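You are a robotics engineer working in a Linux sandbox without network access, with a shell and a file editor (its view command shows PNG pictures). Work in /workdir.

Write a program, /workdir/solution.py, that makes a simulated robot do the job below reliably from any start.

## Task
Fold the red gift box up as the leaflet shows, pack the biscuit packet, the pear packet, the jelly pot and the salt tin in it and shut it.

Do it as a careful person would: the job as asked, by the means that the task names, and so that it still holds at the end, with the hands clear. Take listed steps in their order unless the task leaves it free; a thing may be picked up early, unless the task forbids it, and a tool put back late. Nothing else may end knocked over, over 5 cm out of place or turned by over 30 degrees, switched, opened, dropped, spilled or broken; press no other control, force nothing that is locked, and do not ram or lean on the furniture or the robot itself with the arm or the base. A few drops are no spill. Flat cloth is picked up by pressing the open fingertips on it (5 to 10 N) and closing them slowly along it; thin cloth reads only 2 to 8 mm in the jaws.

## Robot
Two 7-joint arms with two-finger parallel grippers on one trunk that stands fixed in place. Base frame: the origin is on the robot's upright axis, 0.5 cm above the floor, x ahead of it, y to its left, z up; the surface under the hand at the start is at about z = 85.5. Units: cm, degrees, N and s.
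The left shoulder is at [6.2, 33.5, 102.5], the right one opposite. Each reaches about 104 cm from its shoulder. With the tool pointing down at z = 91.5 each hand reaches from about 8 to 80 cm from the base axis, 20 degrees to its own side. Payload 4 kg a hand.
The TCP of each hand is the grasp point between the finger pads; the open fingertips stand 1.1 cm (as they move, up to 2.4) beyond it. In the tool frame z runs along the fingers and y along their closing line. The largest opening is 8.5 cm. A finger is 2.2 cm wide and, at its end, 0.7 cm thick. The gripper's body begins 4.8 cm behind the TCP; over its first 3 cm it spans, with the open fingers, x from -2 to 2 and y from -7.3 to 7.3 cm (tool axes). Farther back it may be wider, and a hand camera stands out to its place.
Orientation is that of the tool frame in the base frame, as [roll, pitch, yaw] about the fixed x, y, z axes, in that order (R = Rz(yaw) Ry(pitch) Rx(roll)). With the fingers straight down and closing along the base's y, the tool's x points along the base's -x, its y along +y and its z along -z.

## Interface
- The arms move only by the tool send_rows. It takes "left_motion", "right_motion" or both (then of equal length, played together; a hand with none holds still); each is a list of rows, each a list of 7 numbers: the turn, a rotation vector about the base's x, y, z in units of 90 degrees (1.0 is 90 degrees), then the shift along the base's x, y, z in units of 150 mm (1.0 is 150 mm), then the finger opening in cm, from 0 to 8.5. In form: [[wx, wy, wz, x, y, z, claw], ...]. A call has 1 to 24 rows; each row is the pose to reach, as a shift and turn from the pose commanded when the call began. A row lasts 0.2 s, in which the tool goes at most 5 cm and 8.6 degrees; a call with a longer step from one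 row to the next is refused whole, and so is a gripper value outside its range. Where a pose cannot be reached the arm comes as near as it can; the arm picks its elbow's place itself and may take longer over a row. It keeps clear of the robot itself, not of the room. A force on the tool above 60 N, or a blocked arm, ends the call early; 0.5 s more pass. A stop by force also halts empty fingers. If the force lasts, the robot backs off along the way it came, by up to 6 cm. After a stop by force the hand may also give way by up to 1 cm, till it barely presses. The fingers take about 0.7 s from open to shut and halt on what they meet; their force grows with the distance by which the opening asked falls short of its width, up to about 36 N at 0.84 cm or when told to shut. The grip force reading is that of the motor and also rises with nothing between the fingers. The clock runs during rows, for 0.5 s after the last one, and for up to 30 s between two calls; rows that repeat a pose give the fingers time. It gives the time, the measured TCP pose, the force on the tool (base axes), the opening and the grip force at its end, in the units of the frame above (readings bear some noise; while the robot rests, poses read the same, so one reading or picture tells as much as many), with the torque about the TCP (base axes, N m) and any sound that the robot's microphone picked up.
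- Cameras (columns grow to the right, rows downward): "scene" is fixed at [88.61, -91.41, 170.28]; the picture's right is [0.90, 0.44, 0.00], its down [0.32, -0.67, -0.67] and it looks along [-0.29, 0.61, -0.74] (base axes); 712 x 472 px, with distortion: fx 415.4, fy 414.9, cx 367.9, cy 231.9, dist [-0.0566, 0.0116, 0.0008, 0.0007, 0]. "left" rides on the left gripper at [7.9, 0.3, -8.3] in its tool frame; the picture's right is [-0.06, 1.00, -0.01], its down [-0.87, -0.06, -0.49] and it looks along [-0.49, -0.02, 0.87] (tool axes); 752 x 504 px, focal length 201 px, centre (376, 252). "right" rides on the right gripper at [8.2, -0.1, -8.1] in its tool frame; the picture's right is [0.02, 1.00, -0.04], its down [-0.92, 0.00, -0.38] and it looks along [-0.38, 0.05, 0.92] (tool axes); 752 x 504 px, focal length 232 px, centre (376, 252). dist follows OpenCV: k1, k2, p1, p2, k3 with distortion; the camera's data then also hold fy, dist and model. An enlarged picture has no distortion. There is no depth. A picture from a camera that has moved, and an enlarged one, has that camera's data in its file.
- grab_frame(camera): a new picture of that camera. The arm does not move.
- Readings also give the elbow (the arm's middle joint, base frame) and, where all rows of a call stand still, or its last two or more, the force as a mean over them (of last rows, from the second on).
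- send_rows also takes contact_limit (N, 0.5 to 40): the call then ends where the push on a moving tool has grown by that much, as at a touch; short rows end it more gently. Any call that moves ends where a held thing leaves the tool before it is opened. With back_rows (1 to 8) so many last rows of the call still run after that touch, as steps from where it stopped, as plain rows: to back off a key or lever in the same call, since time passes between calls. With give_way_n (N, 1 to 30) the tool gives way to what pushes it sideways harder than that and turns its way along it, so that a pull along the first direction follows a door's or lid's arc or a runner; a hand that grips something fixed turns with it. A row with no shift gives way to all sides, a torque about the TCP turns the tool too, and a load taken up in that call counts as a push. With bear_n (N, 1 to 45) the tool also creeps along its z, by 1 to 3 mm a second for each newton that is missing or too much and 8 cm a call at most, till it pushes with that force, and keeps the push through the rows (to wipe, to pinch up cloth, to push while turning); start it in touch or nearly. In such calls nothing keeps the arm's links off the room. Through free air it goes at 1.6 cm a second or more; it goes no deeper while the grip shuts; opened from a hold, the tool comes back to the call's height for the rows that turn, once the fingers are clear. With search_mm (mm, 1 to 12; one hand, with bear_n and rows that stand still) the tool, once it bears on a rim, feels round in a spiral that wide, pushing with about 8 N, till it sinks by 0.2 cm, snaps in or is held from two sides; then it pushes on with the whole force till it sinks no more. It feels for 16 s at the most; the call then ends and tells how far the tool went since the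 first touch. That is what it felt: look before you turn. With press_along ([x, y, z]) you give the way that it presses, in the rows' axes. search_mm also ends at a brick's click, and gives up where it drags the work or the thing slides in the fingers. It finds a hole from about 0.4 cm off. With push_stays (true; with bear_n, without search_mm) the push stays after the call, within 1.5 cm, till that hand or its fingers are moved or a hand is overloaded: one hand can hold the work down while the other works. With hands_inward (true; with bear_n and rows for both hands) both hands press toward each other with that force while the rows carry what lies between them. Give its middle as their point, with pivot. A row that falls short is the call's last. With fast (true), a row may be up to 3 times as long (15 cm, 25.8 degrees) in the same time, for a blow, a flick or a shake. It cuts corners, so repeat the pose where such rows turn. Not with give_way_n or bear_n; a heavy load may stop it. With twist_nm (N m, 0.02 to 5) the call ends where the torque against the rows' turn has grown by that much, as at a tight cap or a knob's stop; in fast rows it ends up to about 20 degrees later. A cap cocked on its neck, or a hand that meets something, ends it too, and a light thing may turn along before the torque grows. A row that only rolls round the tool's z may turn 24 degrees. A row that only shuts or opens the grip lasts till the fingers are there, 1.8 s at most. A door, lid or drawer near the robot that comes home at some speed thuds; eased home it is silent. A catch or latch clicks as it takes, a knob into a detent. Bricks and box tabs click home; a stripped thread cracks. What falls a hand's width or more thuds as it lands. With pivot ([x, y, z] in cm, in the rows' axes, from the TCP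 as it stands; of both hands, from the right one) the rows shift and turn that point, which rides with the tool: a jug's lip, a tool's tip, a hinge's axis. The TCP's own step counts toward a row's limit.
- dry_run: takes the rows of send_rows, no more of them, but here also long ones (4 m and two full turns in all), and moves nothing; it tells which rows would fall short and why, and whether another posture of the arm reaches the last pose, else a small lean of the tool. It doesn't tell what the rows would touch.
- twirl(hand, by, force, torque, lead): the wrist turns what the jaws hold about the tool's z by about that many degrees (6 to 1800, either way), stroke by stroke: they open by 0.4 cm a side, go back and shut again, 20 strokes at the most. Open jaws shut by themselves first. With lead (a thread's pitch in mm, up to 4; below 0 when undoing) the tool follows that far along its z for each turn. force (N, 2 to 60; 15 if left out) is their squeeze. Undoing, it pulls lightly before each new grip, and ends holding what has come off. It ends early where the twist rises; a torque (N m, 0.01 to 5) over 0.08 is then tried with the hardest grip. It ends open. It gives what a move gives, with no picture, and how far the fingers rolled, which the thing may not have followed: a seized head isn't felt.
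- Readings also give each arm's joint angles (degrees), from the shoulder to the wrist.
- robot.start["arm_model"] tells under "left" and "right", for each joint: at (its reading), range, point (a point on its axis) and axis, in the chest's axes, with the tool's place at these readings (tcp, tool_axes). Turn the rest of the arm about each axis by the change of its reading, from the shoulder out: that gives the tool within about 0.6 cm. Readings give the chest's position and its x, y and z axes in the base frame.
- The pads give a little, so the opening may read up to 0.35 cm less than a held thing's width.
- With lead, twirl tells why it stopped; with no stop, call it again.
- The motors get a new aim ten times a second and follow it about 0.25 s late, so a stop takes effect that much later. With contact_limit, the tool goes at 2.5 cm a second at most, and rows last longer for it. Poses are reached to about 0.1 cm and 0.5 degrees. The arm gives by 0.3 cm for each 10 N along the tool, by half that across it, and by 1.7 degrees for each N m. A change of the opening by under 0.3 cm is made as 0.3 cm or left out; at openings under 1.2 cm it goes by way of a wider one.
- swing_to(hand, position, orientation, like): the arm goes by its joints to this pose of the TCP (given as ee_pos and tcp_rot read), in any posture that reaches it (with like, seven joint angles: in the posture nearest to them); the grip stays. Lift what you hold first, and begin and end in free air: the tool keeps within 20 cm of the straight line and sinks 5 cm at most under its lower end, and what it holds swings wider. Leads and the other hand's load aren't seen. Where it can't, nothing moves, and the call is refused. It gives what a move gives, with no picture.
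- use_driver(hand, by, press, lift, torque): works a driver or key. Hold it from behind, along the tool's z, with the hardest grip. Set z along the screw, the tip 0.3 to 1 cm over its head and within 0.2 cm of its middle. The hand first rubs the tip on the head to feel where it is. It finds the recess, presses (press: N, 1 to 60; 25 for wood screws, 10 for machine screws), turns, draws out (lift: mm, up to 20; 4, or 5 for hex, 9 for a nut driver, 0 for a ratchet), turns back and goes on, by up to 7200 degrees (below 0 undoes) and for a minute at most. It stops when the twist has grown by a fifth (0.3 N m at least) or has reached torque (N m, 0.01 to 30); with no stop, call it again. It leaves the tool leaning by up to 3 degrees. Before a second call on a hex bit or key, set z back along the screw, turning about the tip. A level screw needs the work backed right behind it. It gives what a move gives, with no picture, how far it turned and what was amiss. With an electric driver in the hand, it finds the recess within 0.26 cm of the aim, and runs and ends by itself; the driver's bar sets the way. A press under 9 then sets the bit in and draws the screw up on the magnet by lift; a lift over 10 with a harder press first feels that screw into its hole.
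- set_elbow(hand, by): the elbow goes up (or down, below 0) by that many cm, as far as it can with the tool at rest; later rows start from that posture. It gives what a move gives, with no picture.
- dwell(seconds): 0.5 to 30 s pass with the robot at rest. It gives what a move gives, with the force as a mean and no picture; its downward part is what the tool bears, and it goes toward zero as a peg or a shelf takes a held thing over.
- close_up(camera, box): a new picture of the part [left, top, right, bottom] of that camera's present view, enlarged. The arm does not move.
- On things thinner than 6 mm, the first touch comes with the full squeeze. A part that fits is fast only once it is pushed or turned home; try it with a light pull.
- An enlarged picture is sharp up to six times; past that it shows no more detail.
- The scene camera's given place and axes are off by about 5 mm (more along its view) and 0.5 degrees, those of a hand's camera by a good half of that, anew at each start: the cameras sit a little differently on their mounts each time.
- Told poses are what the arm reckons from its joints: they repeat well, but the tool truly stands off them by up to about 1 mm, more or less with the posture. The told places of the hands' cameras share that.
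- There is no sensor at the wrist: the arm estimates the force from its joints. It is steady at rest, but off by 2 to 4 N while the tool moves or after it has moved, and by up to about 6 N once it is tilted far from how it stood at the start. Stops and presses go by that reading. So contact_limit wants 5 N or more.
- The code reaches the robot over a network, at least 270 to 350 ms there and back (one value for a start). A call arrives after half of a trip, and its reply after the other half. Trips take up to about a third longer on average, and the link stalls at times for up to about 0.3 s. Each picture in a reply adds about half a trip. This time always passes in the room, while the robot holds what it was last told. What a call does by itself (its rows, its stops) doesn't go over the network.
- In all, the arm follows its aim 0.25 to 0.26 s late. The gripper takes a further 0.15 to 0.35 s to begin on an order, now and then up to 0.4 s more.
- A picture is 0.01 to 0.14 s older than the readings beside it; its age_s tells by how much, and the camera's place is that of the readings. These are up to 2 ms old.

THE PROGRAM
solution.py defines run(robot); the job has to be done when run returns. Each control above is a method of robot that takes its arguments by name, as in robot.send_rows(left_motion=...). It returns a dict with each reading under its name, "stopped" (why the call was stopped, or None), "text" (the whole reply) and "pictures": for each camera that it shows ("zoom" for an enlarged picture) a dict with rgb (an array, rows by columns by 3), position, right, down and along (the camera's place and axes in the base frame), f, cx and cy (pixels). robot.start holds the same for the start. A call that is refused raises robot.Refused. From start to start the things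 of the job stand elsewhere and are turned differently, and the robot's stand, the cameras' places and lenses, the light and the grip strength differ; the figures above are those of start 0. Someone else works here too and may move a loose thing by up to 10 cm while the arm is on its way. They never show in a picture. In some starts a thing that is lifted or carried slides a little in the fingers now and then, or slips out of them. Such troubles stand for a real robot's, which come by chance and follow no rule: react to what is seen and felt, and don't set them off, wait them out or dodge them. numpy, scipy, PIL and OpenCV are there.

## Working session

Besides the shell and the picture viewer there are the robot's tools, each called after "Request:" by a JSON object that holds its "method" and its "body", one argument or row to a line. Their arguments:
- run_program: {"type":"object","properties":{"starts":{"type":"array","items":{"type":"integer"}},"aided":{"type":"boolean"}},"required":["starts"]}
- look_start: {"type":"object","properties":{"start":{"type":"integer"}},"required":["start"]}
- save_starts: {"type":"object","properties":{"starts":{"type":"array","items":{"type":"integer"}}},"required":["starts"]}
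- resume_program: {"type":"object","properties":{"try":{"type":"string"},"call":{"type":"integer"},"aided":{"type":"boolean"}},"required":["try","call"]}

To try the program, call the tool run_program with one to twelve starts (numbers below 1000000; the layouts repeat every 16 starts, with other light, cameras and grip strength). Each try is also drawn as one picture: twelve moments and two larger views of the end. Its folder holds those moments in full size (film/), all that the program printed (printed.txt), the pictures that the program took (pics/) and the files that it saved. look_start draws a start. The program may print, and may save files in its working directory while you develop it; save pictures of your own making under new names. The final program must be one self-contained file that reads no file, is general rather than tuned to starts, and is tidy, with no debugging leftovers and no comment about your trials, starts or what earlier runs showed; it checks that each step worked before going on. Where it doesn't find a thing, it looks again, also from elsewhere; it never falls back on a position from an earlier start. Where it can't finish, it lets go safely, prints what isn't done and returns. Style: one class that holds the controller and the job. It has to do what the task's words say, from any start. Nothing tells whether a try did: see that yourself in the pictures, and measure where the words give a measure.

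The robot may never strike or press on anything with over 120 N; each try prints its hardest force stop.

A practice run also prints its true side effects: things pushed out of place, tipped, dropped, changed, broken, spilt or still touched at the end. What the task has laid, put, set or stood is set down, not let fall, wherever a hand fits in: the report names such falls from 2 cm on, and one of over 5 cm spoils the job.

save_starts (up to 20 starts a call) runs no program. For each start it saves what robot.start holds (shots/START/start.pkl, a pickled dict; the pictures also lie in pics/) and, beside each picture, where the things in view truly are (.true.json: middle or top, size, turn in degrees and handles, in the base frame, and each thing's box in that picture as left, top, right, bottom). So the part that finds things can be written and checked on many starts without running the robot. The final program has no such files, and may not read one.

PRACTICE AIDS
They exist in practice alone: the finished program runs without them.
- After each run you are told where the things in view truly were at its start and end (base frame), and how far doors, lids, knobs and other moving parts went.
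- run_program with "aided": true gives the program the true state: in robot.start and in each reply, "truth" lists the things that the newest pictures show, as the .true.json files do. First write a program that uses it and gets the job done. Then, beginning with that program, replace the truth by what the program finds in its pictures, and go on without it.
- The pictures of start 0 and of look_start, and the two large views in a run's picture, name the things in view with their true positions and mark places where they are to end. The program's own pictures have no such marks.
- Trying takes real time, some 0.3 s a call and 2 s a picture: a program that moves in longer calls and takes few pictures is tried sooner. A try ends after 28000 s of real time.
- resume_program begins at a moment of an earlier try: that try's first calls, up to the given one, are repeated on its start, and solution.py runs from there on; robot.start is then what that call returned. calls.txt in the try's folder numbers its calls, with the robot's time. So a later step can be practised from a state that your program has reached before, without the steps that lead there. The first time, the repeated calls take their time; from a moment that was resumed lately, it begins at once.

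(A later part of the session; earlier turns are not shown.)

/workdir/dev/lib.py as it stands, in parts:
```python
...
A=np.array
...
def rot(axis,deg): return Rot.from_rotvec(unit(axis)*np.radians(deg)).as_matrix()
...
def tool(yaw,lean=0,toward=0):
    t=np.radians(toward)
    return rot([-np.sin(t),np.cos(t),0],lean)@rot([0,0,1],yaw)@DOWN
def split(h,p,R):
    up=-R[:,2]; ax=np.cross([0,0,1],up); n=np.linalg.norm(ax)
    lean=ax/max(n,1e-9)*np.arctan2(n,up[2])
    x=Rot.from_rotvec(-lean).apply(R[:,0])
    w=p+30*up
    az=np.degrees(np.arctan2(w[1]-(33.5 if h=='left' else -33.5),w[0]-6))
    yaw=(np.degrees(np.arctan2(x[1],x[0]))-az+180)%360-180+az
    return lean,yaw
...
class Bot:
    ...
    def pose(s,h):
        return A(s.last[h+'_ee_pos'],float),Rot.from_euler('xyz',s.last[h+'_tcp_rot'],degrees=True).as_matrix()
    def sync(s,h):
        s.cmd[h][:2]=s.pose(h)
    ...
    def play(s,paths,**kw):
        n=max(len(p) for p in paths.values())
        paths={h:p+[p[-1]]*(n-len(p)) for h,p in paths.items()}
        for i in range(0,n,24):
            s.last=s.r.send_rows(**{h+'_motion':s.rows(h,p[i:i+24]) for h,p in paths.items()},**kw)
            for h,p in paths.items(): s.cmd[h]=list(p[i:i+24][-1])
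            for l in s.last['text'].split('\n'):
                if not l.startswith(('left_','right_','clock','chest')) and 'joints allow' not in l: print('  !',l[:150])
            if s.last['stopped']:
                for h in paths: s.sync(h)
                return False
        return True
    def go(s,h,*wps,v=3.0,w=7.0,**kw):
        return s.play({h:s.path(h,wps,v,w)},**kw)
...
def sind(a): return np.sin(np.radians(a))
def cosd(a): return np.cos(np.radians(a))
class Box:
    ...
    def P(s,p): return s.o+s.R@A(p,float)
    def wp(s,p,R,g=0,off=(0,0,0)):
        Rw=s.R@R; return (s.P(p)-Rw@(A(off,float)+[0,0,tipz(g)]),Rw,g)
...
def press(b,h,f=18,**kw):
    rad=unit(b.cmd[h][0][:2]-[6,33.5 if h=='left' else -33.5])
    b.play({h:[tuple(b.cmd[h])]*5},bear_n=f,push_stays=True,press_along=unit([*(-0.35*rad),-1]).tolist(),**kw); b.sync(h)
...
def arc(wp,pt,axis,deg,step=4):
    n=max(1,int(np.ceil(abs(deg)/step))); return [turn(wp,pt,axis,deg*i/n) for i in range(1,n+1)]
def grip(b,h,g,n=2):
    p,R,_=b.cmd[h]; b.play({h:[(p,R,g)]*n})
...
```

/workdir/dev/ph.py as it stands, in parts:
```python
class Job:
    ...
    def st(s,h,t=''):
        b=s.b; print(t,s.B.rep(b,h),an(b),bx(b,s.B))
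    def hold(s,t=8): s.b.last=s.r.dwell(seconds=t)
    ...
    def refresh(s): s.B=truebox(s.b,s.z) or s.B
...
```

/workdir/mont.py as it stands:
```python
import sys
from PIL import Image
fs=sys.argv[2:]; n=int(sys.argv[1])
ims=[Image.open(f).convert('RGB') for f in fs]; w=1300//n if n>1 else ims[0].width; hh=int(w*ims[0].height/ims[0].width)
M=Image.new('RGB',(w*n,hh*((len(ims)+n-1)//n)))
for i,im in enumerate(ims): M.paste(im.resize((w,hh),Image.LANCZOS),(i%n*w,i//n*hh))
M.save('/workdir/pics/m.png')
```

View /workdir/runs/031_start0/film.png

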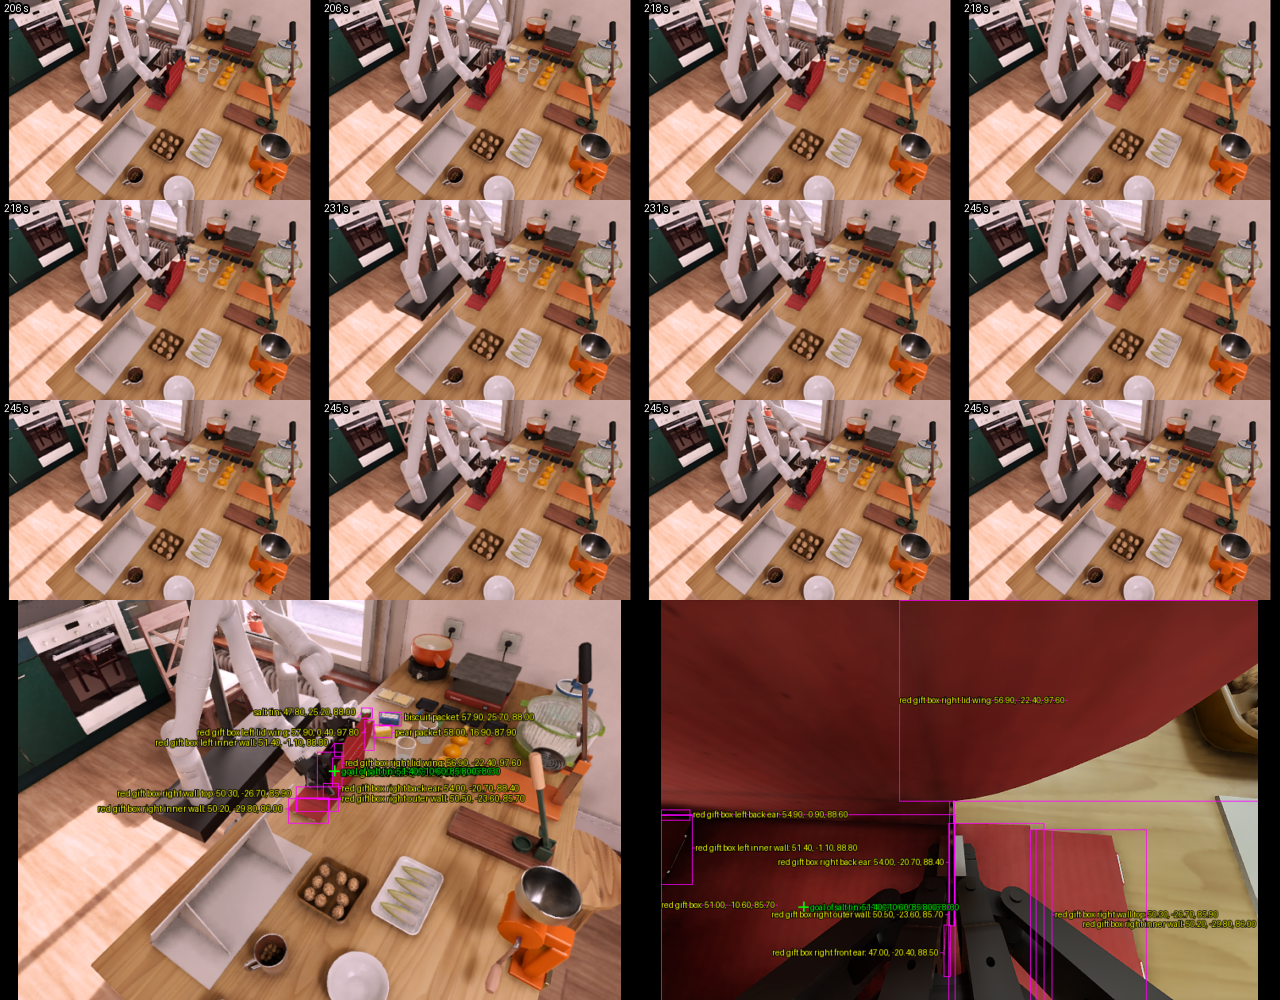

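```bash
cd /workdir && cat > dev/e7.py <<'EOF'
def roll(s,h,sv):
        b,B=s.b,s.B; u=1; g=4.2
        def W(v,z,lam,g=g):
            return B.wp([u,sv*v,z],rot([0,1,0],-22)@tool(0,lam,90*sv),g,(0,sv*g/2,0))
        b.go(h,W(21,10,30),w=8)
        b.go(h,W(18,8,30),W(15,9.3,30),W(11.5,9.9,30),v=1); s.st(h,'up')
        for a in (70,50,30,10,0):
            b.go(h,W(10.4-4*cosd(a),6.0+4*sind(a),30),v=0.7); s.st(h,a)
        for lam,z in ((20,4.8),(10,3.7),(0,2.6)):
            b.go(h,W(10.25-g*cosd(lam),z,lam),v=0.5,w=3); s.st(h,lam)
        for gg in (3.4,2.6,1.8,1.2,0.3):
            b.go(h,W(10.25-max(gg,0.5),2.2,0,gg),W(10.25-max(gg,0.5),2.2,0,gg)); s.st(h,gg); print(b.last['text'].split('\n')[-1], [k for k in b.last if not k.startswith(('left','right'))])
        grip(b,h,3); s.st(h,'open')
def run(robot):
    s=Job(robot,85.5); b,B=s.b,s.B
    b.cmd['left'][2]=3
    grip(b,'left',0); s.st('left','pinch')
    grip(b,'right',2); s.st('right','rel')
    p,R,g=b.cmd['right']; b.go('right',(p-R[:,2]*8,R,g)); b.sync('right'); s.st('right','out')
    h='right'; U=B.R[:,0]; E=B.P([0,10.1,0]); u=1
    R=rot([0,1,0],-10)@tool(90,45,-90)
    b.go(h,B.wp([u-3,-18,12],tool(0,30,-130)),B.wp([u,-23,9],R),w=8)
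    robot.grab_frame(camera='scene')
    b.go('left',*arc(b.cmd['left'],E,U,-15,2)); s.st('left','tilt')
    robot.grab_frame(camera='right')
    b.go(h,B.wp([u,-24,6.5],R),B.wp([u,-22,4.5],R),B.wp([u,-19,2.8],R),v=1); s.st(h,'under')
    b.go('left',*arc(b.cmd['left'],E,U,15,2)); s.st('left','untilt')
    press(b,'left',15); s.st('left','press'); s.refresh(); B=s.B
    o=(1.1,0,0)
    b.go(h,*[B.wp([u,-10.2-r*cosd(a),r*sind(a)],R,0,o) for r,a in ((8.5,30),(8,40),(7,50),(6,60),(5,70),(5,80),(5,92))],v=1); s.hold(); s.st(h,'up')
    robot.grab_frame(camera='left')
    b.go(h,*[B.wp([u,-10.2-r*cosd(a),r*sind(a)],R,0,o) for r,a in ((6,70),(9,50),(14,40))],v=1); s.st(h,'back')
    roll(s,h,-1)
    robot.grab_frame(camera='left')
EOF
cat dev/lib.py dev/ph.py dev/e7.py > solution.py
```

```text
(no output)
```

Request:
{"method": "resume_program", "body": {
  "try": "031_start0",
  "call": 78,
  "aided": true
}}

```text
start 0: the program ran to its end; ended at 316 s after 31 calls; force stops 0; side effects: gift box right back ear is still touched; gift box right side is still touched; gift box right inner is still touched; gift box left side is still touched; gift box left inner is still touched; picture: runs/032_start0/film.png
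truly, at the start (base frame, cm): red gift box middle [51.0, -11.0, 85.6], turned -90.0 degrees; biscuit packet middle [57.9, 25.7, 88.0], turned 13.0 degrees; red gift box inside top [51.4, -11.0, 85.7], turned -90.0 degrees; pear packet middle [58.0, 16.9, 87.9], turned 37.0 degrees; jelly pot middle [49.5, 16.2, 88.5], turned 45.0 degrees; salt tin middle [47.8, 25.2, 88.0], turned 12.0 degrees; red gift box front wall middle [42.0, -11.0, 85.6], turned to 0.0 degrees (shut 90.0, open 0.0); red gift box left front ear middle [42.2, 1.6, 85.6], turned to -0.0 degrees (shut 90.0, open 0.0); red gift box right front ear middle [42.1, -23.5, 85.6], turned to -0.0 degrees (shut 90.0, open 0.0); red gift box left outer wall middle [51.1, 2.0, 85.6], turned to 0.0 degrees (shut 90.0, open 0.0); red gift box right outer wall middle [50.9, -24.0, 85.6], turned to 0.0 degrees (shut 90.0, open 0.0); red gift box left wall top middle [51.1, 5.1, 85.6], turned to 0.0 degrees (shut 90.0, open 0.0); red gift box right wall top middle [50.9, -27.1, 85.6], turned to 0.0 degrees (shut 90.0, open 0.0); red gift box left inner wall middle [51.1, 8.2, 85.6], turned to 0.0 degrees (shut 90.0, open 0.0); red gift box back wall middle [60.0, -11.1, 85.6], turned to -0.0 degrees (shut 90.0, open 0.0); red gift box right inner wall middle [50.9, -30.2, 85.6], turned to 0.0 degrees (shut 90.0, open 0.0)
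truly, at the end (base frame, cm): red gift box middle [51.1, -10.5, 85.6], turned -91.0 degrees; biscuit packet middle [57.9, 25.7, 88.0], turned 13.0 degrees; red gift box inside top [51.5, -10.5, 85.7], turned -91.0 degrees; pear packet middle [58.0, 16.9, 87.9], turned 37.0 degrees; jelly pot middle [49.5, 16.2, 88.5], turned 45.0 degrees; salt tin middle [47.8, 25.2, 88.0], turned 12.0 degrees; red gift box left inner wall middle [51.3, -0.8, 88.6], turned to 97.4 degrees (shut 90.0, open 0.0); red gift box left outer wall middle [51.3, -0.4, 88.5], turned to 89.6 degrees (shut 90.0, open 0.0); red gift box right inner wall middle [50.9, -21.3, 94.0], turned to -86.2 degrees (shut 90.0, open 0.0); red gift box left wall top middle [51.3, -0.6, 91.4], turned to 83.1 degrees (shut 90.0, open 0.0); red gift box right wall top middle [50.9, -21.8, 91.2], turned to 106.5 degrees (shut 90.0, open 0.0); red gift box left front ear middle [47.7, -0.5, 88.6], turned to 89.5 degrees (shut 90.0, open 0.0); red gift box left back ear middle [55.0, -0.7, 88.6], turned to 89.5 degrees (shut 90.0, open 0.0); red gift box right outer wall middle [50.9, -21.3, 88.4], turned to 75.3 degrees (shut 90.0, open 0.0); red gift box right back ear middle [54.9, -19.2, 88.6], turned to 116.3 degrees (shut 90.0, open 0.0); red gift box right front ear middle [47.3, -19.6, 88.6], turned to 103.3 degrees (shut 90.0, open 0.0)
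truly, parts that move: red gift box front wall turns from 90 (shut) to 0 (open) degrees: 0 at the start, 0 to 86.4 on the way, 86.4 at the end; red gift box left front ear turns from 90 (shut) to 0 (open) degrees: -0 at the start, -0 to 90.1 on the way, 89.5 at the end; red gift box right front ear turns from 90 (shut) to 0 (open) degrees: -0 at the start, -0 to 172 on the way, 103.3 at the end; red gift box left outer wall turns from 90 (shut) to 0 (open) degrees: 0 at the start, 0 to 90.4 on the way, 89.6 at the end; red gift box right outer wall turns from 90 (shut) to 0 (open) degrees: 0 at the start, 0 to 107.5 on the way, 75.3 at the end; red gift box left wall top turns from 90 (shut) to 0 (open) degrees: 0 at the start, 0 to 104 on the way, 83.1 at the end; red gift box right wall top turns from 90 (shut) to 0 (open) degrees: 0 at the start, -8.1 to 132.4 on the way, 106.5 at the end; red gift box left inner wall turns from 90 (shut) to 0 (open) degrees: 0 at the start, 0 to 106.8 on the way, 97.4 at the end
5.7, 8.9] g4.25 LFE=89.5 RFE=116.7 LBE=89.5 RBE=107.1 LO=89.6 RO=91.8 LT=88.2 RT=-8.1 LI=92.3 RI=-22.6 box[-0.1, 0.2, 0.1] 0 t0
0 r[1.52, -8.84, 5.79] F[-3.2, -10.2, 15.7] g4.25 LFE=89.5 LBE=89.5 RBE=138.2 LO=89.6 RO=94.9 LT=88.2 RT=-6.9 LI=92.3 RI=-34.7 box[-0.1, 0.2, 0.1] 0 t0
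20 r[1.71, -8.88, 5.05] F[0.6, -9.7, 13.0] g4.25 LFE=89.5 LBE=89.5 RBE=172 LO=89.5 RO=105.1 LT=88 RT=-7.2 LI=92.5 RI=-45.8 box[-0.1, 0.2, 0.1] 0 t0
10 r[1.8, -8.65, 4.73] F[4.3, -9.3, 18.0] g4.25 LFE=89.5 RFE=172 LBE=89.5 RBE=172 LO=89.5 RO=106.6 LT=86.6 RT=65.3 LI=93.9 RI=-110.6 box[-0.1, 0.2, 0.1] 0 t0
0 r[1.85, -7.88, 4.76] F[5.3, -1.4, 32.5] g4.25 LFE=89.5 RFE=172 LBE=89.6 RBE=172 LO=89.5 RO=106.1 LT=85.5 RT=118.1 LI=94.9 RI=-140 box[-0.1, 0.2, 0.1] 0 t0
3.4 r[1.86, -8.46, 4.59] F[4.8, -7.1, 37.1] g3.46 LFE=89.5 RFE=172 LBE=89.6 RBE=172 LO=89.5 RO=106.7 LT=85.1 RT=110.3 LI=95.4 RI=-140 box[-0.1, 0.2, 0.1] 0 t0
chest axes: [[1.0, 0.0, 0.0006], [0.0, 1.0, -0.0001], [-0.0006, 0.0001, 1.0]] ['stopped', 'text', 'clock', 'chest position', 'chest axes', 'truth', 'pictures']
2.6 r[1.87, -8.99, 4.4] F[6.4, -7.7, 32.9] g2.66 LFE=89.8 RFE=172 LBE=89.9 RBE=172 LO=89.6 RO=107.5 LT=84.1 RT=102.6 LI=96.4 RI=-140 box[-0.1, 0.2, 0.1] 0 t0
chest axes: [[1.0, 0.0, 0.0006], [0.0, 1.0, -0.0001], [-0.0006, 0.0001, 1.0]] ['stopped', 'text', 'clock', 'chest position', 'chest axes', 'truth', 'pictures']
1.8 r[1.86, -8.77, 4.46] F[7.0, 1.0, 33.5] g1.87 LFE=89.9 RFE=172 LBE=89.9 RBE=172 LO=89.6 RO=105.9 LT=83.1 RT=107.7 LI=97.3 RI=-140 box[-0.1, 0.2, 0.1] 0 t0
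chest axes: [[1.0, 0.0, 0.0006], [0.0, 1.0, -0.0003], [-0.0006, 0.0003, 1.0]] ['stopped', 'text', 'clock', 'chest position', 'chest axes', 'truth', 'pictures']
1.2 r[1.86, -8.78, 4.54] F[6.0, 5.2, 34.4] g1.37 LFE=89.7 RFE=169.4 LBE=89.8 RBE=169.5 LO=89.6 RO=103.4 LT=83 RT=112.7 LI=97.4 RI=-140 box[-0.1, 0.2, 0.1] 0 t0
chest axes: [[1.0, 0.0, 0.0006], [0.0, 1.0, -0.0004], [-0.0006, 0.0004, 1.0]] ['stopped', 'text', 'clock', 'chest position', 'chest axes', 'truth', 'pictures']
0.3 r[1.82, -9.74, 4.74] F[4.1, -0.6, 39.7] g0.65 LFE=89.5 RFE=110.4 LBE=89.5 RBE=110.3 LO=89.6 RO=90 LT=83 RT=132.4 LI=97.4 RI=-140 box[-0.1, 0.2, 0.1] 0 t0
chest axes: [[1.0, 0.0, 0.0007], [0.0, 1.0, -0.0003], [-0.0007, 0.0003, 1.0]] ['stopped', 'text', 'clock', 'chest position', 'chest axes', 'truth', 'pictures']
open r[1.64, -9.95, 4.98] F[-1.6, -1.6, 4.2] g2.99 LFE=89.5 RFE=103.3 LBE=89.5 RBE=116.3 LO=89.6 RO=75.3 LT=83.1 RT=106.6 LI=97.4 RI=-86.3 box[-0.2, 0.2, 0.1] 0 t0
```

```bash
cd /workdir && head -16 $(./last)/printed.txt | cut -c1-220; ls $(./last)/pics; python3 mont.py 2 $(./last)/pics/*.png
```

```text
pinch l[0.5, 9.77, 2.2] F[-1.4, -3.7, -0.1] g0.68 LFE=89.5 RFE=89 LBE=89.5 RBE=87.6 LO=89.6 RO=3.1 LT=84.1 LI=96.4 box[0.0, 0.0, 0.2] 0 t1
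rel r[3.94, -10.24, 0.9] F[0.3, -2.1, 6.6] g1.94 LFE=89.5 RFE=89 LBE=89.5 RBE=86.8 LO=89.6 LT=83.9 LI=96.5 box[0.3, 0.1, 0.2] 1 t0
out r[-1.36, -10.51, 6.68] F[-0.7, -0.5, -1.0] g2.02 LFE=89.5 RFE=89 LBE=89.5 RBE=86.8 LO=89.6 LT=83.9 LI=96.5 LW=-1.1 box[0.3, 0.0, 0.2] 1 t0
tilt l[0.51, 10.37, 2.12] F[1.4, -0.7, 1.4] g0.65 FW=86.2 BW=84.1 LBE=89.5 LO=89.6 LT=83.9 LI=96.6 LW=-1.1 box[0.2, 0.4, 2.7] 1 t14
under r[1.12, -19.02, 2.83] F[-0.0, 0.2, -0.3] g0.0 FW=86.2 LFE=89.5 LBE=89.5 LO=89.6 LT=83.9 LI=96.6 LW=-1.1 box[0.3, 0.4, 2.7] 1 t14
untilt l[0.6, 9.78, 2.27] F[-0.5, -1.4, 0.6] g0.65 LFE=89.8 RFE=89 LBE=89.8 LO=90.2 RO=20.3 LT=84.1 RT=7.6 LI=96.4 RI=6.9 LW=-1.1 box[0.4, -0.1, 0.5] 1 t1
press l[0.55, 9.83, 2.03] F[-0.2, -1.2, 17.2] g0.65 LFE=89.8 LBE=89.8 RBE=86.8 LO=90.3 RO=20.2 LT=84.9 RT=7.5 LI=95.6 RI=6.8 LW=-1.1 box[0.3, -0.1, 0.3] 1 t1
up r[1.15, -10.91, 4.35] F[-0.9, -0.3, 0.2] g0.0 LFE=89.5 RFE=89.4 LBE=89.5 RBE=89.3 LO=89.6 RO=88.2 LT=88 RT=-4.7 LI=92.5 RI=-11.5 box[-0.0, 0.2, 0.1] 1 t0
back r[1.21, -21.77, 8.3] F[0.6, -0.1, -0.4] g0.0 FW=86.3 BW=84.6 LFE=89.5 LBE=89.5 LO=89.6 LT=88.1 RT=-4.7 LI=92.4 RI=-11.5 LW=-1.1 box[-0.0, 0.2, 0.1] 0 t0
up r[1.49, -13.34, 9.03] F[0.3, 0.7, -1.4] g4.25 LFE=89.5 LBE=89.5 RBE=89.3 LO=89.6 RO=65.6 LT=88.1 RT=-4.6 LI=92.4 RI=-11.5 box[-0.1, 0.2, 0.2] 0 t0
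70 r[1.42, -10.85, 8.93] F[0.6, -0.2, -1.5] g4.25 LFE=89.5 LBE=89.5 RBE=89.3 LO=89.6 RO=75.9 LT=88.1 RT=-3.9 LI=92.4 RI=-10.6 box[-0.1, 0.2, 0.1] 0 t0
50 r[1.42, -9.69, 8.23] F[0.1, -1.0, -1.8] g4.25 LFE=89.5 LBE=89.5 RBE=89.3 LO=89.6 RO=81 LT=88.2 RT=-3.9 LI=92.4 RI=-10.6 box[-0.1, 0.2, 0.1] 0 t0
30 r[1.38, -8.75, 7.1] F[0.4, -1.1, -0.6] g4.25 LFE=89.5 RFE=89.3 LBE=89.5 RBE=89.3 LO=89.6 RO=84.5 LT=88.2 RT=-3.9 LI=92.3 RI=-10.6 box[-0.1, 0.2, 0.1] 0 t0
10 r[1.49, -8.58, 6.3] F[-1.7, -5.7, 8.9] g4.25 LFE=89.5 RFE=116.7 LBE=89.5 RBE=107.1 LO=89.6 RO=91.8 LT=88.2 RT=-8.1 LI=92.3 RI=-22.6 box[-0.1, 0.2, 0.1] 0 t0
0 r[1.52, -8.84, 5.79] F[-3.2, -10.2, 15.7] g4.25 LFE=89.5 LBE=89.5 RBE=138.2 LO=89.6 RO=94.9 LT=88.2 RT=-6.9 LI=92.3 RI=-34.7 box[-0.1, 0.2, 0.1] 0 t0
20 r[1.71, -8.88, 5.05] F[0.6, -9.7, 13.0] g4.25 LFE=89.5 LBE=89.5 RBE=172 LO=89.5 RO=105.1 LT=88 RT=-7.2 LI=92.5 RI=-45.8 box[-0.1, 0.2, 0.1] 0 t0
114_scene.json
114_scene.png
116_right.json
116_right.png
123_left.json
123_left.png
143_left.json
143_left.png
```

View /workdir/pics/m.png

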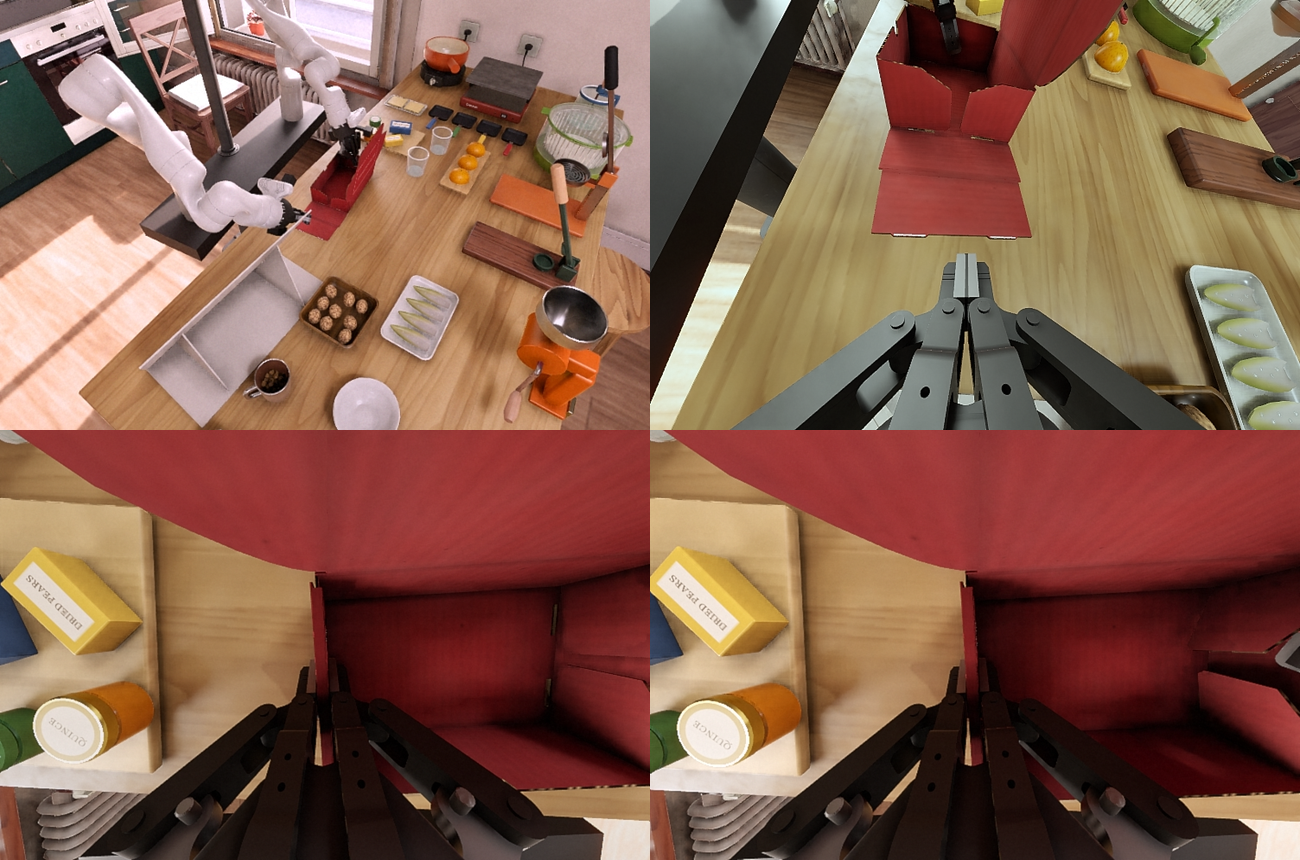

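```bash
cd /workdir && python3 - <<'EOF'
s=open('dev/e7.py').read()
s=s.replace("((8.5,30),(8,40),(7,50),(6,60),(5,70),(5,80),(5,92))","((9,30),(8.5,40),(8,50),(7.5,60),(6.5,70),(5.3,80),(5,92))")
s=s.replace("b.go(h,W(21,10,30),w=8)","b.go(h,W(22,8,30),w=8); s.st(h,'near')")
s=s.replace("W(18,8,30),W(15,9.3,30),W(11.5,9.9,30)","W(18.5,5.8,30),*[W(10.4+9.8*cosd(a),9.8*sind(a),30) for a in (45,55,65,75,85)]")
s=s.replace("; print(b.last['text'].split('\\n')[-1], [k for k in b.last if not k.startswith(('left','right'))])","")
open('dev/e7.py','w').write(s)
EOF
cat dev/lib.py dev/ph.py dev/e7.py > solution.py
```

```text
(no output)
```

Request:
{"method": "resume_program", "body": {
  "try": "031_start0",
  "call": 78,
  "aided": true
}}

```text
start 0: the program ran to its end; ended at 315 s after 31 calls; force stops 0; side effects: gift box left side is still touched; gift box left inner is still touched; picture: runs/033_start0/film.png
truly, at the start (base frame, cm): red gift box middle [51.0, -11.0, 85.6], turned -90.0 degrees; biscuit packet middle [57.9, 25.7, 88.0], turned 13.0 degrees; red gift box inside top [51.4, -11.0, 85.7], turned -90.0 degrees; pear packet middle [58.0, 16.9, 87.9], turned 37.0 degrees; jelly pot middle [49.5, 16.2, 88.5], turned 45.0 degrees; salt tin middle [47.8, 25.2, 88.0], turned 12.0 degrees; red gift box front wall middle [42.0, -11.0, 85.6], turned to 0.0 degrees (shut 90.0, open 0.0); red gift box left front ear middle [42.2, 1.6, 85.6], turned to -0.0 degrees (shut 90.0, open 0.0); red gift box right front ear middle [42.1, -23.5, 85.6], turned to -0.0 degrees (shut 90.0, open 0.0); red gift box left outer wall middle [51.1, 2.0, 85.6], turned to 0.0 degrees (shut 90.0, open 0.0); red gift box right outer wall middle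 [50.9, -24.0, 85.6], turned to 0.0 degrees (shut 90.0, open 0.0); red gift box left wall top middle [51.1, 5.1, 85.6], turned to 0.0 degrees (shut 90.0, open 0.0); red gift box right wall top middle [50.9, -27.1, 85.6], turned to 0.0 degrees (shut 90.0, open 0.0); red gift box left inner wall middle [51.1, 8.2, 85.6], turned to 0.0 degrees (shut 90.0, open 0.0); red gift box back wall middle [60.0, -11.1, 85.6], turned to -0.0 degrees (shut 90.0, open 0.0); red gift box right inner wall middle [50.9, -30.2, 85.6], turned to 0.0 degrees (shut 90.0, open 0.0)
truly, at the end (base frame, cm): red gift box middle [51.1, -10.6, 85.7], turned -91.0 degrees; biscuit packet middle [57.9, 25.7, 88.0], turned 13.0 degrees; red gift box inside top [51.5, -10.6, 85.8], turned -91.0 degrees; pear packet middle [58.0, 16.9, 87.9], turned 37.0 degrees; jelly pot middle [49.5, 16.2, 88.5], turned 45.0 degrees; salt tin middle [47.8, 25.2, 88.0], turned 12.0 degrees; red gift box left inner wall middle [51.2, -1.0, 88.6], turned to 91.8 degrees (shut 90.0, open 0.0); red gift box left outer wall middle [51.3, -0.5, 88.5], turned to 89.6 degrees (shut 90.0, open 0.0); red gift box right inner wall middle [50.9, -20.2, 88.7], turned to 96.1 degrees (shut 90.0, open 0.0); red gift box right outer wall middle [50.9, -20.7, 88.6], turned to 89.5 degrees (shut 90.0, open 0.0); red gift box right wall top middle [50.9, -20.5, 91.5], turned to 83.1 degrees (shut 90.0, open 0.0); red gift box left wall top middle [51.3, -0.7, 91.4], turned to 88.7 degrees (shut 90.0, open 0.0); red gift box left front ear middle [47.7, -0.7, 88.5], turned to 89.5 degrees (shut 90.0, open 0.0); red gift box right back ear middle [54.5, -20.5, 88.6], turned to 89.5 degrees (shut 90.0, open 0.0); red gift box left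 back ear middle [54.8, -0.8, 88.5], turned to 89.5 degrees (shut 90.0, open 0.0); red gift box right front ear middle [47.3, -20.4, 88.6], turned to 89.5 degrees (shut 90.0, open 0.0)
truly, parts that move: red gift box front wall turns from 90 (shut) to 0 (open) degrees: 0 at the start, 0 to 86.3 on the way, 86.3 at the end; red gift box left front ear turns from 90 (shut) to 0 (open) degrees: -0 at the start, -0 to 89.8 on the way, 89.5 at the end; red gift box right front ear turns from 90 (shut) to 0 (open) degrees: -0 at the start, -0 to 93.7 on the way, 89.5 at the end; red gift box left outer wall turns from 90 (shut) to 0 (open) degrees: 0 at the start, 0 to 90.3 on the way, 89.6 at the end; red gift box right outer wall turns from 90 (shut) to 0 (open) degrees: 0 at the start, 0 to 90.6 on the way, 89.5 at the end; red gift box left wall top turns from 90 (shut) to 0 (open) degrees: 0 at the start, 0 to 88.7 on the way, 88.7 at the end; red gift box right wall top turns from 90 (shut) to 0 (open) degrees: 0 at the start, 0 to 103.2 on the way, 83.1 at the end; red gift box left inner wall turns from 90 (shut) to 0 (open) degrees: 0 at the start, 0 to 96.5 on the way, 91.8 at the end
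-1.1 box[-0.1, 0.1, 0.1] 0 t0
near r[1.41, -23.91, 7.11] F[0.8, 0.0, -0.2] g4.25 FW=86.3 BW=84.6 LFE=89.5 LBE=89.5 LO=89.6 LT=88.2 RT=1.2 LI=92.3 RI=1.2 LW=-1.1 box[-0.1, 0.1, 0.1] 0 t0
up r[1.36, -13.07, 8.91] F[-0.2, -0.3, -1.5] g4.25 LFE=89.6 LBE=89.6 RBE=90.6 LO=90 RO=84.8 LT=88.3 RT=2.7 LI=92.2 RI=2.3 box[-0.1, 0.1, 0.2] 0 t1
70 r[1.45, -10.88, 8.89] F[-0.5, -2.2, -1.9] g4.21 LFE=89.8 LBE=89.8 RBE=90.5 LO=90.3 RO=90.5 LT=88.4 RT=11.6 LI=92.2 RI=9.8 box[-0.1, 0.1, 0.3] 0 t1
50 r[1.47, -9.73, 8.25] F[0.3, -1.7, -1.5] g4.21 LFE=89.6 LBE=89.6 RBE=92.6 LO=90 RO=90.6 LT=88.4 RT=28.1 LI=92.1 RI=13.4 box[-0.1, 0.1, 0.2] 0 t1
30 r[1.35, -8.77, 7.12] F[2.3, -0.8, 0.0] g4.25 LFE=89.5 RFE=93.7 LBE=89.5 RBE=92.5 LO=89.6 RO=90.6 LT=88.4 RT=49.3 LI=92.1 RI=12.5 box[-0.1, 0.1, 0.1] 0 t0
10 r[1.45, -8.32, 5.88] F[0.3, -1.5, 0.1] g4.25 LFE=89.5 RFE=93.6 LBE=89.5 RBE=92.3 LO=89.6 RO=90.6 LT=88.4 RT=70.8 LI=92.1 RI=11.6 box[-0.1, 0.1, 0.1] 0 t0
0 r[1.4, -8.28, 5.11] F[0.8, -0.2, 1.3] g4.25 LFE=89.5 RFE=90 LBE=89.5 RBE=90.6 LO=89.6 RO=90.4 LT=88.4 RT=83.3 LI=92.1 RI=11.6 box[-0.1, 0.1, 0.1] 0 t0
20 r[1.29, -8.26, 4.27] F[0.5, 0.4, 1.6] g4.25 LFE=89.5 RFE=89.8 LBE=89.5 RBE=90 LO=89.6 RO=90.3 LT=88.4 RT=96.8 LI=92.1 RI=14.4 box[-0.1, 0.1, 0.1] 0 t0
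10 r[1.19, -8.2, 3.5] F[-1.1, 0.2, 2.1] g4.25 LFE=89.5 RFE=90 LBE=89.5 RBE=89.9 LO=89.6 RO=90.4 LT=88.4 RT=102.6 LI=92.1 RI=22 box[-0.1, 0.1, 0.1] 0 t0
0 r[1.06, -8.13, 2.72] F[0.9, -1.3, 0.9] g4.25 LFE=89.5 RFE=90 LBE=89.5 RBE=90 LO=89.6 RO=90.4 LT=88.5 RT=103.2 LI=92 RI=31.5 box[-0.1, 0.1, 0.1] 0 t0
3.4 r[1.06, -8.57, 2.29] F[0.7, 1.5, -0.6] g3.46 LFE=89.5 RFE=89.9 LBE=89.5 RBE=89.9 LO=89.6 RO=90.4 LT=88.5 RT=102.9 LI=92 RI=42.5 box[-0.1, 0.1, 0.1] 0 t0
2.6 r[1.0, -8.94, 2.29] F[1.1, 1.5, -0.2] g2.56 LFE=89.5 RFE=89.8 LBE=89.5 RBE=89.8 LO=89.6 RO=90.3 LT=88.5 RT=102.8 LI=92 RI=51.4 box[-0.1, 0.1, 0.1] 0 t0
1.8 r[1.1, -9.26, 2.31] F[0.2, 2.6, -0.1] g1.8 LFE=89.6 RFE=89.5 LBE=89.5 RBE=89.5 LO=89.8 RO=89.6 LT=88.5 RT=100.9 LI=92 RI=62.5 box[-0.1, 0.1, 0.2] 0 t0
1.2 r[1.05, -9.44, 2.34] F[-0.4, 3.7, 0.3] g1.55 LFE=89.5 RFE=89.5 LBE=89.5 RBE=89.5 LO=89.6 RO=89.2 LT=88.5 RT=90.6 LI=92 RI=76.8 box[-0.2, -0.0, 0.2] 0 t0
0.3 r[1.08, -9.95, 2.28] F[-0.7, -0.9, 0.9] g0.65 LFE=89.5 RFE=89.6 LBE=89.5 RBE=89.6 LO=89.6 RO=89.9 LT=88.7 RT=73.6 LI=91.8 RI=106.7 box[-0.2, -0.1, 0.1] 0 t0
open r[1.0, -9.95, 2.39] F[0.6, -0.3, -0.2] g2.95 LFE=89.5 RFE=89.5 LBE=89.5 RBE=89.5 LO=89.6 RO=89.5 LT=88.7 RT=82.9 LI=91.8 RI=96.4 box[-0.2, -0.0, 0.2] 0 t0
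```

```bash
cd /workdir && cat > dev/e8.py <<'EOF'
def run(robot):
    s=Job(robot,85.5); b,B=s.b,s.B; h='right'
    b.cmd[h][2]=1.2
    for g in (0.9,0.3,0,3):
        grip(b,h,g); s.st(h,g); print([l for l in b.last['text'].split('\n') if l.split(':')[0] not in b.last],[k for k in b.last if k not in robot.start])
    grip(b,h,0); press(b,h,15); s.st(h,'press'); print(b.last['text'])
    grip(b,h,3); s.st(h,'open')
    p,R,g=b.cmd[h]; b.go(h,(p-R[:,2]*8,R,g)); b.sync(h)
    b.go(h,B.wp([-1,-6,9],rot([0,1,0],-10)@tool(90,0,0)))
    robot.grab_frame(camera='right')
    robot.close_up(camera='right',box=[250,250,500,420])
    s.st(h,'look')
EOF
cat dev/lib.py dev/ph.py dev/e8.py > solution.py; tail -4 $(./last)/calls.txt
```

```text
106 310.9 s send_rows
107 312.6 s send_rows
108 314.4 s send_rows
109 314.8 s grab_frame
```

Request:
{"method": "resume_program", "body": {
  "try": "033_start0",
  "call": 106,
  "aided": true
}}

```text
start 0: the program ran to its end; ended at 330 s after 11 calls; force stops 0; side effects: gift box left side is still touched; gift box left inner is still touched; picture: runs/034_start0/film.png
truly, at the start (base frame, cm): red gift box middle [51.0, -11.0, 85.6], turned -90.0 degrees; biscuit packet middle [57.9, 25.7, 88.0], turned 13.0 degrees; red gift box inside top [51.4, -11.0, 85.7], turned -90.0 degrees; pear packet middle [58.0, 16.9, 87.9], turned 37.0 degrees; jelly pot middle [49.5, 16.2, 88.5], turned 45.0 degrees; salt tin middle [47.8, 25.2, 88.0], turned 12.0 degrees; red gift box front wall middle [42.0, -11.0, 85.6], turned to 0.0 degrees (shut 90.0, open 0.0); red gift box left front ear middle [42.2, 1.6, 85.6], turned to -0.0 degrees (shut 90.0, open 0.0); red gift box right front ear middle [42.1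, -23.5, 85.6], turned to -0.0 degrees (shut 90.0, open 0.0); red gift box left outer wall middle [51.1, 2.0, 85.6], turned to 0.0 degrees (shut 90.0, open 0.0); red gift box right outer wall middle [50.9, -24.0, 85.6], turned to 0.0 degrees (shut 90.0, open 0.0); red gift box left wall top middle [51.1, 5.1, 85.6], turned to 0.0 degrees (shut 90.0, open 0.0); red gift box right wall top middle [50.9, -27.1, 85.6], turned to 0.0 degrees (shut 90.0, open 0.0); red gift box left inner wall middle [51.1, 8.2, 85.6], turned to 0.0 degrees (shut 90.0, open 0.0); red gift box back wall middle [60.0, -11.1, 85.6], turned to -0.0 degrees (shut 90.0, open 0.0); red gift box right inner wall middle [50.9, -30.2, 85.6], turned to 0.0 degrees (shut 90.0, open 0.0)
truly, at the end (base frame, cm): red gift box middle [51.0, -10.4, 85.6], turned -91.0 degrees; biscuit packet middle [57.9, 25.7, 88.0], turned 13.0 degrees; red gift box inside top [51.4, -10.5, 85.7], turned -91.0 degrees; pear packet middle [58.0, 16.9, 87.9], turned 37.0 degrees; jelly pot middle [49.5, 16.2, 88.5], turned 45.0 degrees; salt tin middle [47.8, 25.2, 88.0], turned 12.0 degrees; red gift box left inner wall middle [51.2, -0.8, 88.6], turned to 91.7 degrees (shut 90.0, open 0.0); red gift box left outer wall middle [51.2, -0.3, 88.5], turned to 89.6 degrees (shut 90.0, open 0.0); red gift box left wall top middle [51.2, -0.6, 91.4], turned to 88.8 degrees (shut 90.0, open 0.0); red gift box left back ear middle [54.8, -0.6, 88.5], turned to 89.5 degrees (shut 90.0, open 0.0); red gift box right wall top middle [50.8, -20.3, 91.5], turned to 84.4 degrees (shut 90.0, open 0.0); red gift box right inner wall middle [50.9, -20.0, 88.7], turned to 94.9 degrees (shut 90.0, open 0.0); red gift box right outer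 wall middle [50.8, -20.5, 88.6], turned to 89.5 degrees (shut 90.0, open 0.0); red gift box right front ear middle [47.3, -20.2, 88.6], turned to 89.5 degrees (shut 90.0, open 0.0); red gift box right lid wing middle [57.8, -22.0, 97.6], turned to 0.0 degrees (shut 90.0, open 0.0); red gift box lid middle [58.0, -10.5, 97.4], turned to -0.5 degrees (shut 90.0, open 0.0)
truly, parts that move: red gift box front wall turns from 90 (shut) to 0 (open) degrees: 0 at the start, 0 to 86.3 on the way, 86.3 at the end; red gift box left front ear turns from 90 (shut) to 0 (open) degrees: -0 at the start, -0 to -0 on the way, -0 at the end; red gift box right front ear turns from 90 (shut) to 0 (open) degrees: -0 at the start, -0 to 93.7 on the way, 89.5 at the end; red gift box left outer wall turns from 90 (shut) to 0 (open) degrees: 0 at the start, 0 to 90.3 on the way, 89.6 at the end; red gift box right outer wall turns from 90 (shut) to 0 (open) degrees: 0 at the start, 0 to 90.6 on the way, 89.5 at the end; red gift box left wall top turns from 90 (shut) to 0 (open) degrees: 0 at the start, 0 to 88.8 on the way, 88.8 at the end; red gift box right wall top turns from 90 (shut) to 0 (open) degrees: 0 at the start, 0 to 103.2 on the way, 84.4 at the end; red gift box left inner wall turns from 90 (shut) to 0 (open) degrees: 0 at the start, 0 to 96.5 on the way, 91.7 at the end
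0.9 r[1.25, -9.56, 2.34] F[-0.6, 3.0, 0.0] g1.3 RFE=89.5 LBE=89.5 RBE=89.5 LO=89.7 RO=89.2 LT=88.6 RT=81.9 LI=92 RI=89.4 box[0.0, 0.0, 0.2] 0 t0
[] ['left_mean force', 'right_mean force']
0.3 r[1.25, -9.8, 2.28] F[0.0, -2.8, 0.5] g0.65 RFE=89.7 LBE=89.5 RBE=89.7 LO=89.6 RO=90.2 LT=88.7 RT=73.4 LI=91.8 RI=106.9 box[-0.0, 0.1, 0.1] 0 t0
[] ['left_mean force', 'right_mean force']
0 r[1.26, -9.76, 2.29] F[1.1, -3.2, 0.8] g0.65 RFE=89.6 LBE=89.5 RBE=89.6 LO=89.6 RO=90 LT=88.7 RT=73.6 LI=91.8 RI=106.6 box[-0.0, 0.1, 0.1] 0 t0
[] ['left_mean force', 'right_mean force']
3 r[1.26, -9.68, 2.37] F[0.2, -0.3, -0.4] g2.99 RFE=89.5 LBE=89.5 RBE=89.5 LO=89.6 RO=89.6 LT=88.7 RT=81.2 LI=91.8 RI=98 box[-0.0, 0.2, 0.1] 0 t0
[] ['left_mean force', 'right_mean force']
press r[1.24, -9.75, 2.27] F[0.6, -2.1, 17.3] g0.65 RFE=89.6 LBE=89.5 RBE=89.6 LO=89.6 RO=89.9 LT=88.8 RT=83.7 LI=91.7 RI=96.8 box[-0.1, 0.2, 0.1] 0 t0
clock: 321.7
left_ee_pos: [50.82, -0.57, 89.28]
left_tcp_rot: [179.7, -22.9, -0.8]
left_contact_force: [-0.8, -1.6, 14.3]
left_mean force: [-0.07, -1.52, 15.15]
left_still pressing with: 15
left_wrist_torque: [0.22, -0.52, 0.14]
left_finger_gap: 0.65
left_gripper_force: 35.2
left_joint angles: [72.5, 37.4, 42.6, 98.6, -18.2, 34.4, -25.9]
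left_elbow: [14.5, 8.5, 135.61]
right_ee_pos: [51.25, -20.34, 90.01]
right_tcp_rot: [179.8, -22.4, -1.1]
right_contact_force: [0.6, -2.1, 17.3]
right_mean force: [1.12, -1.99, 13.24]
right_still pressing with: 15
right_wrist_torque: [-0.22, 0.76, -0.05]
right_finger_gap: 0.65
right_gripper_force: 35.8
right_joint angles: [39.2, 21.3, 23.6, 117.7, -2.3, 21.5, -17.8]
right_elbow: [18.4, -23.69, 141.59]
right joints allow a turn about the tool's z of: [210.0, -260.0]
chest position: [-0.05, 0.01, 102.47]
chest axes: [[1.0, 0.0, 0.0005], [0.0, 1.0, -0.0001], [-0.0005, 0.0001, 1.0]]
open r[0.88, -9.74, 1.35] F[-0.1, -0.6, 0.2] g3.02 RFE=89.5 LBE=89.5 RBE=89.5 LO=89.6 RO=89.5 LT=88.8 RT=84.4 LI=91.7 RI=94.9 LW=-1 box[-0.1, 0.2, 0.1] 0 t0
look r[-0.98, -5.95, 9.04] F[0.2, -0.3, 0.5] g0.0 RFE=89.5 LBE=89.5 LO=89.6 RO=89.5 LT=88.8 RT=84.4 LI=91.7 RI=94.9 box[-0.1, 0.2, 0.1] 0 t0
```

```bash
cd /workdir && python3 mont.py 2 $(./last)/pics/*.png runs/033_start0/pics/*left.png
```

```text
(no output)
```

View /workdir/pics/m.png

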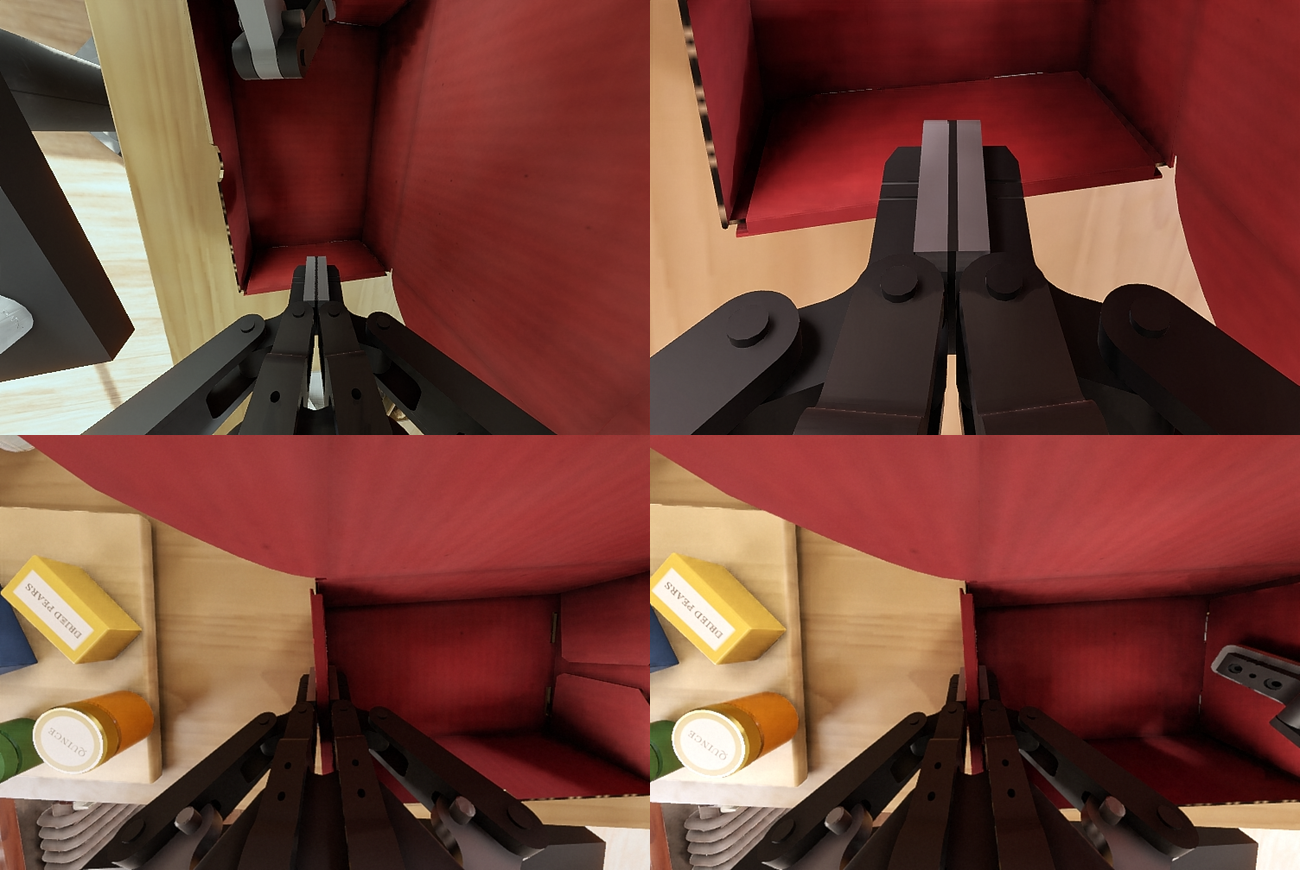

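```bash
cd /workdir && python3 - <<'EOF'
s=open('dev/lib.py').read()
s=s.replace("if not l.startswith(('left_','right_','clock','chest')) and 'joints allow' not in l:","if (not l.startswith(('left_','right_','clock','chest')) and 'joints allow' not in l) or 'click' in l or 'sound' in l or 'thud' in l:")
open('dev/lib.py','w').write(s)
EOF
cat > dev/e9.py <<'EOF'
def wing(s,h,sv):
    b,B=s.b,s.B; R=tool(-90*sv,38,90*sv); g0=4.2
    def W(du,dv,g=g0,back=0):
        return B.wp(A([7.4+du,sv*(9.25+dv),13.5])-R[:,2]*back,R,g,(1.1,sv*g/2,0))
    b.go(h,W(3,2.5,back=14),w=8); b.go(h,W(3,2.5),v=2)
    for du,dv in ((1.3,2.6),(0,2.5),(-1.3,2.0),(-2.4,1.2),(-3.2,0.1),(-3.4,-1),(-3.4,-2)):
        b.go(h,W(du,dv),v=0.7); s.st(h,(du,dv))
    for g in (3.2,2.4,1.6):
        b.go(h,W(0.2-g,-2.7,g),W(0.2-g,-2.7,g)); s.st(h,g)
    s.hold(); s.r.grab_frame(camera=h)
    b.go(h,W(-3.4,-1),W(-3.4,1.5),W(-3.4,1.5,back=10),v=1); s.st(h,'off'); s.r.grab_frame(camera=h)
def wall(s,h,sv):
    b,B=s.b,s.B; R=tool(0,30,180)
    W=lambda k,g=3:B.wp(A([-2.3,9.85*sv,3.0])+A([-0.3,0,1])*k,R,g)
    b.go(h,W(14),w=8); b.go(h,W(0),v=1.5); grip(b,h,0); press(b,h,12); s.st(h,'wall')
def letgo(s,h):
    b=s.b; p,R=b.pose(h); b.go(h,(p+[0,0,0.3],R,0)); grip(b,h,2.5); b.go(h,(p+[-2,0,8],R,2.5),(p+[-8,0,16],R,2.5),v=2); b.sync(h); s.st(h,'let go')
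def tuck(s,h,sv):
    b,B=s.b,s.B
    def W(al,ta,r=2,g=0):
        return B.wp([6.65-12*sind(al)-r*sind(ta),3*sv,5.9+12*cosd(al)+r*cosd(ta)],tool(90*sv,ta,180),g)
    b.go(h,W(-6,-6,9,6),w=8); b.go(h,W(-6,-6,2.5,6),v=1.5); grip(b,h,0); s.st(h,'tuck')
    b.go(h,*[W(-6-42*t,-6+63*t) for t in np.linspace(0,1,14)]); s.hold(5); s.st(h,'folded'); s.r.grab_frame(camera='scene')
    b.go(h,*[W(-6-42*t,-6+63*t) for t in np.linspace(1,0.57,6)]); grip(b,h,4); s.st(h,'open')
    p,R,g=b.cmd[h]; b.go(h,(p-R[:,2]*8,R,g)); s.st(h,'off')
def run(robot):
    s=Job(robot,85.5); b,B=s.b,s.B
    b.go('right',B.wp([-3,-12,22],tool(90,20,-90)))
    wing(s,'right',-1)
    wall(s,'right',-1)
    letgo(s,'left'); s.refresh()
    b.go('left',B.wp([-3,16,24],tool(-45,20,120)))
    wing(s,'left',1)
    tuck(s,'left',-1)
    robot.grab_frame(camera='right')
EOF
cat dev/lib.py dev/ph.py dev/e9.py > solution.py; tail -2 $(./last)/calls.txt
```

```text
116 329.2 s grab_frame
117 329.8 s close_up
```

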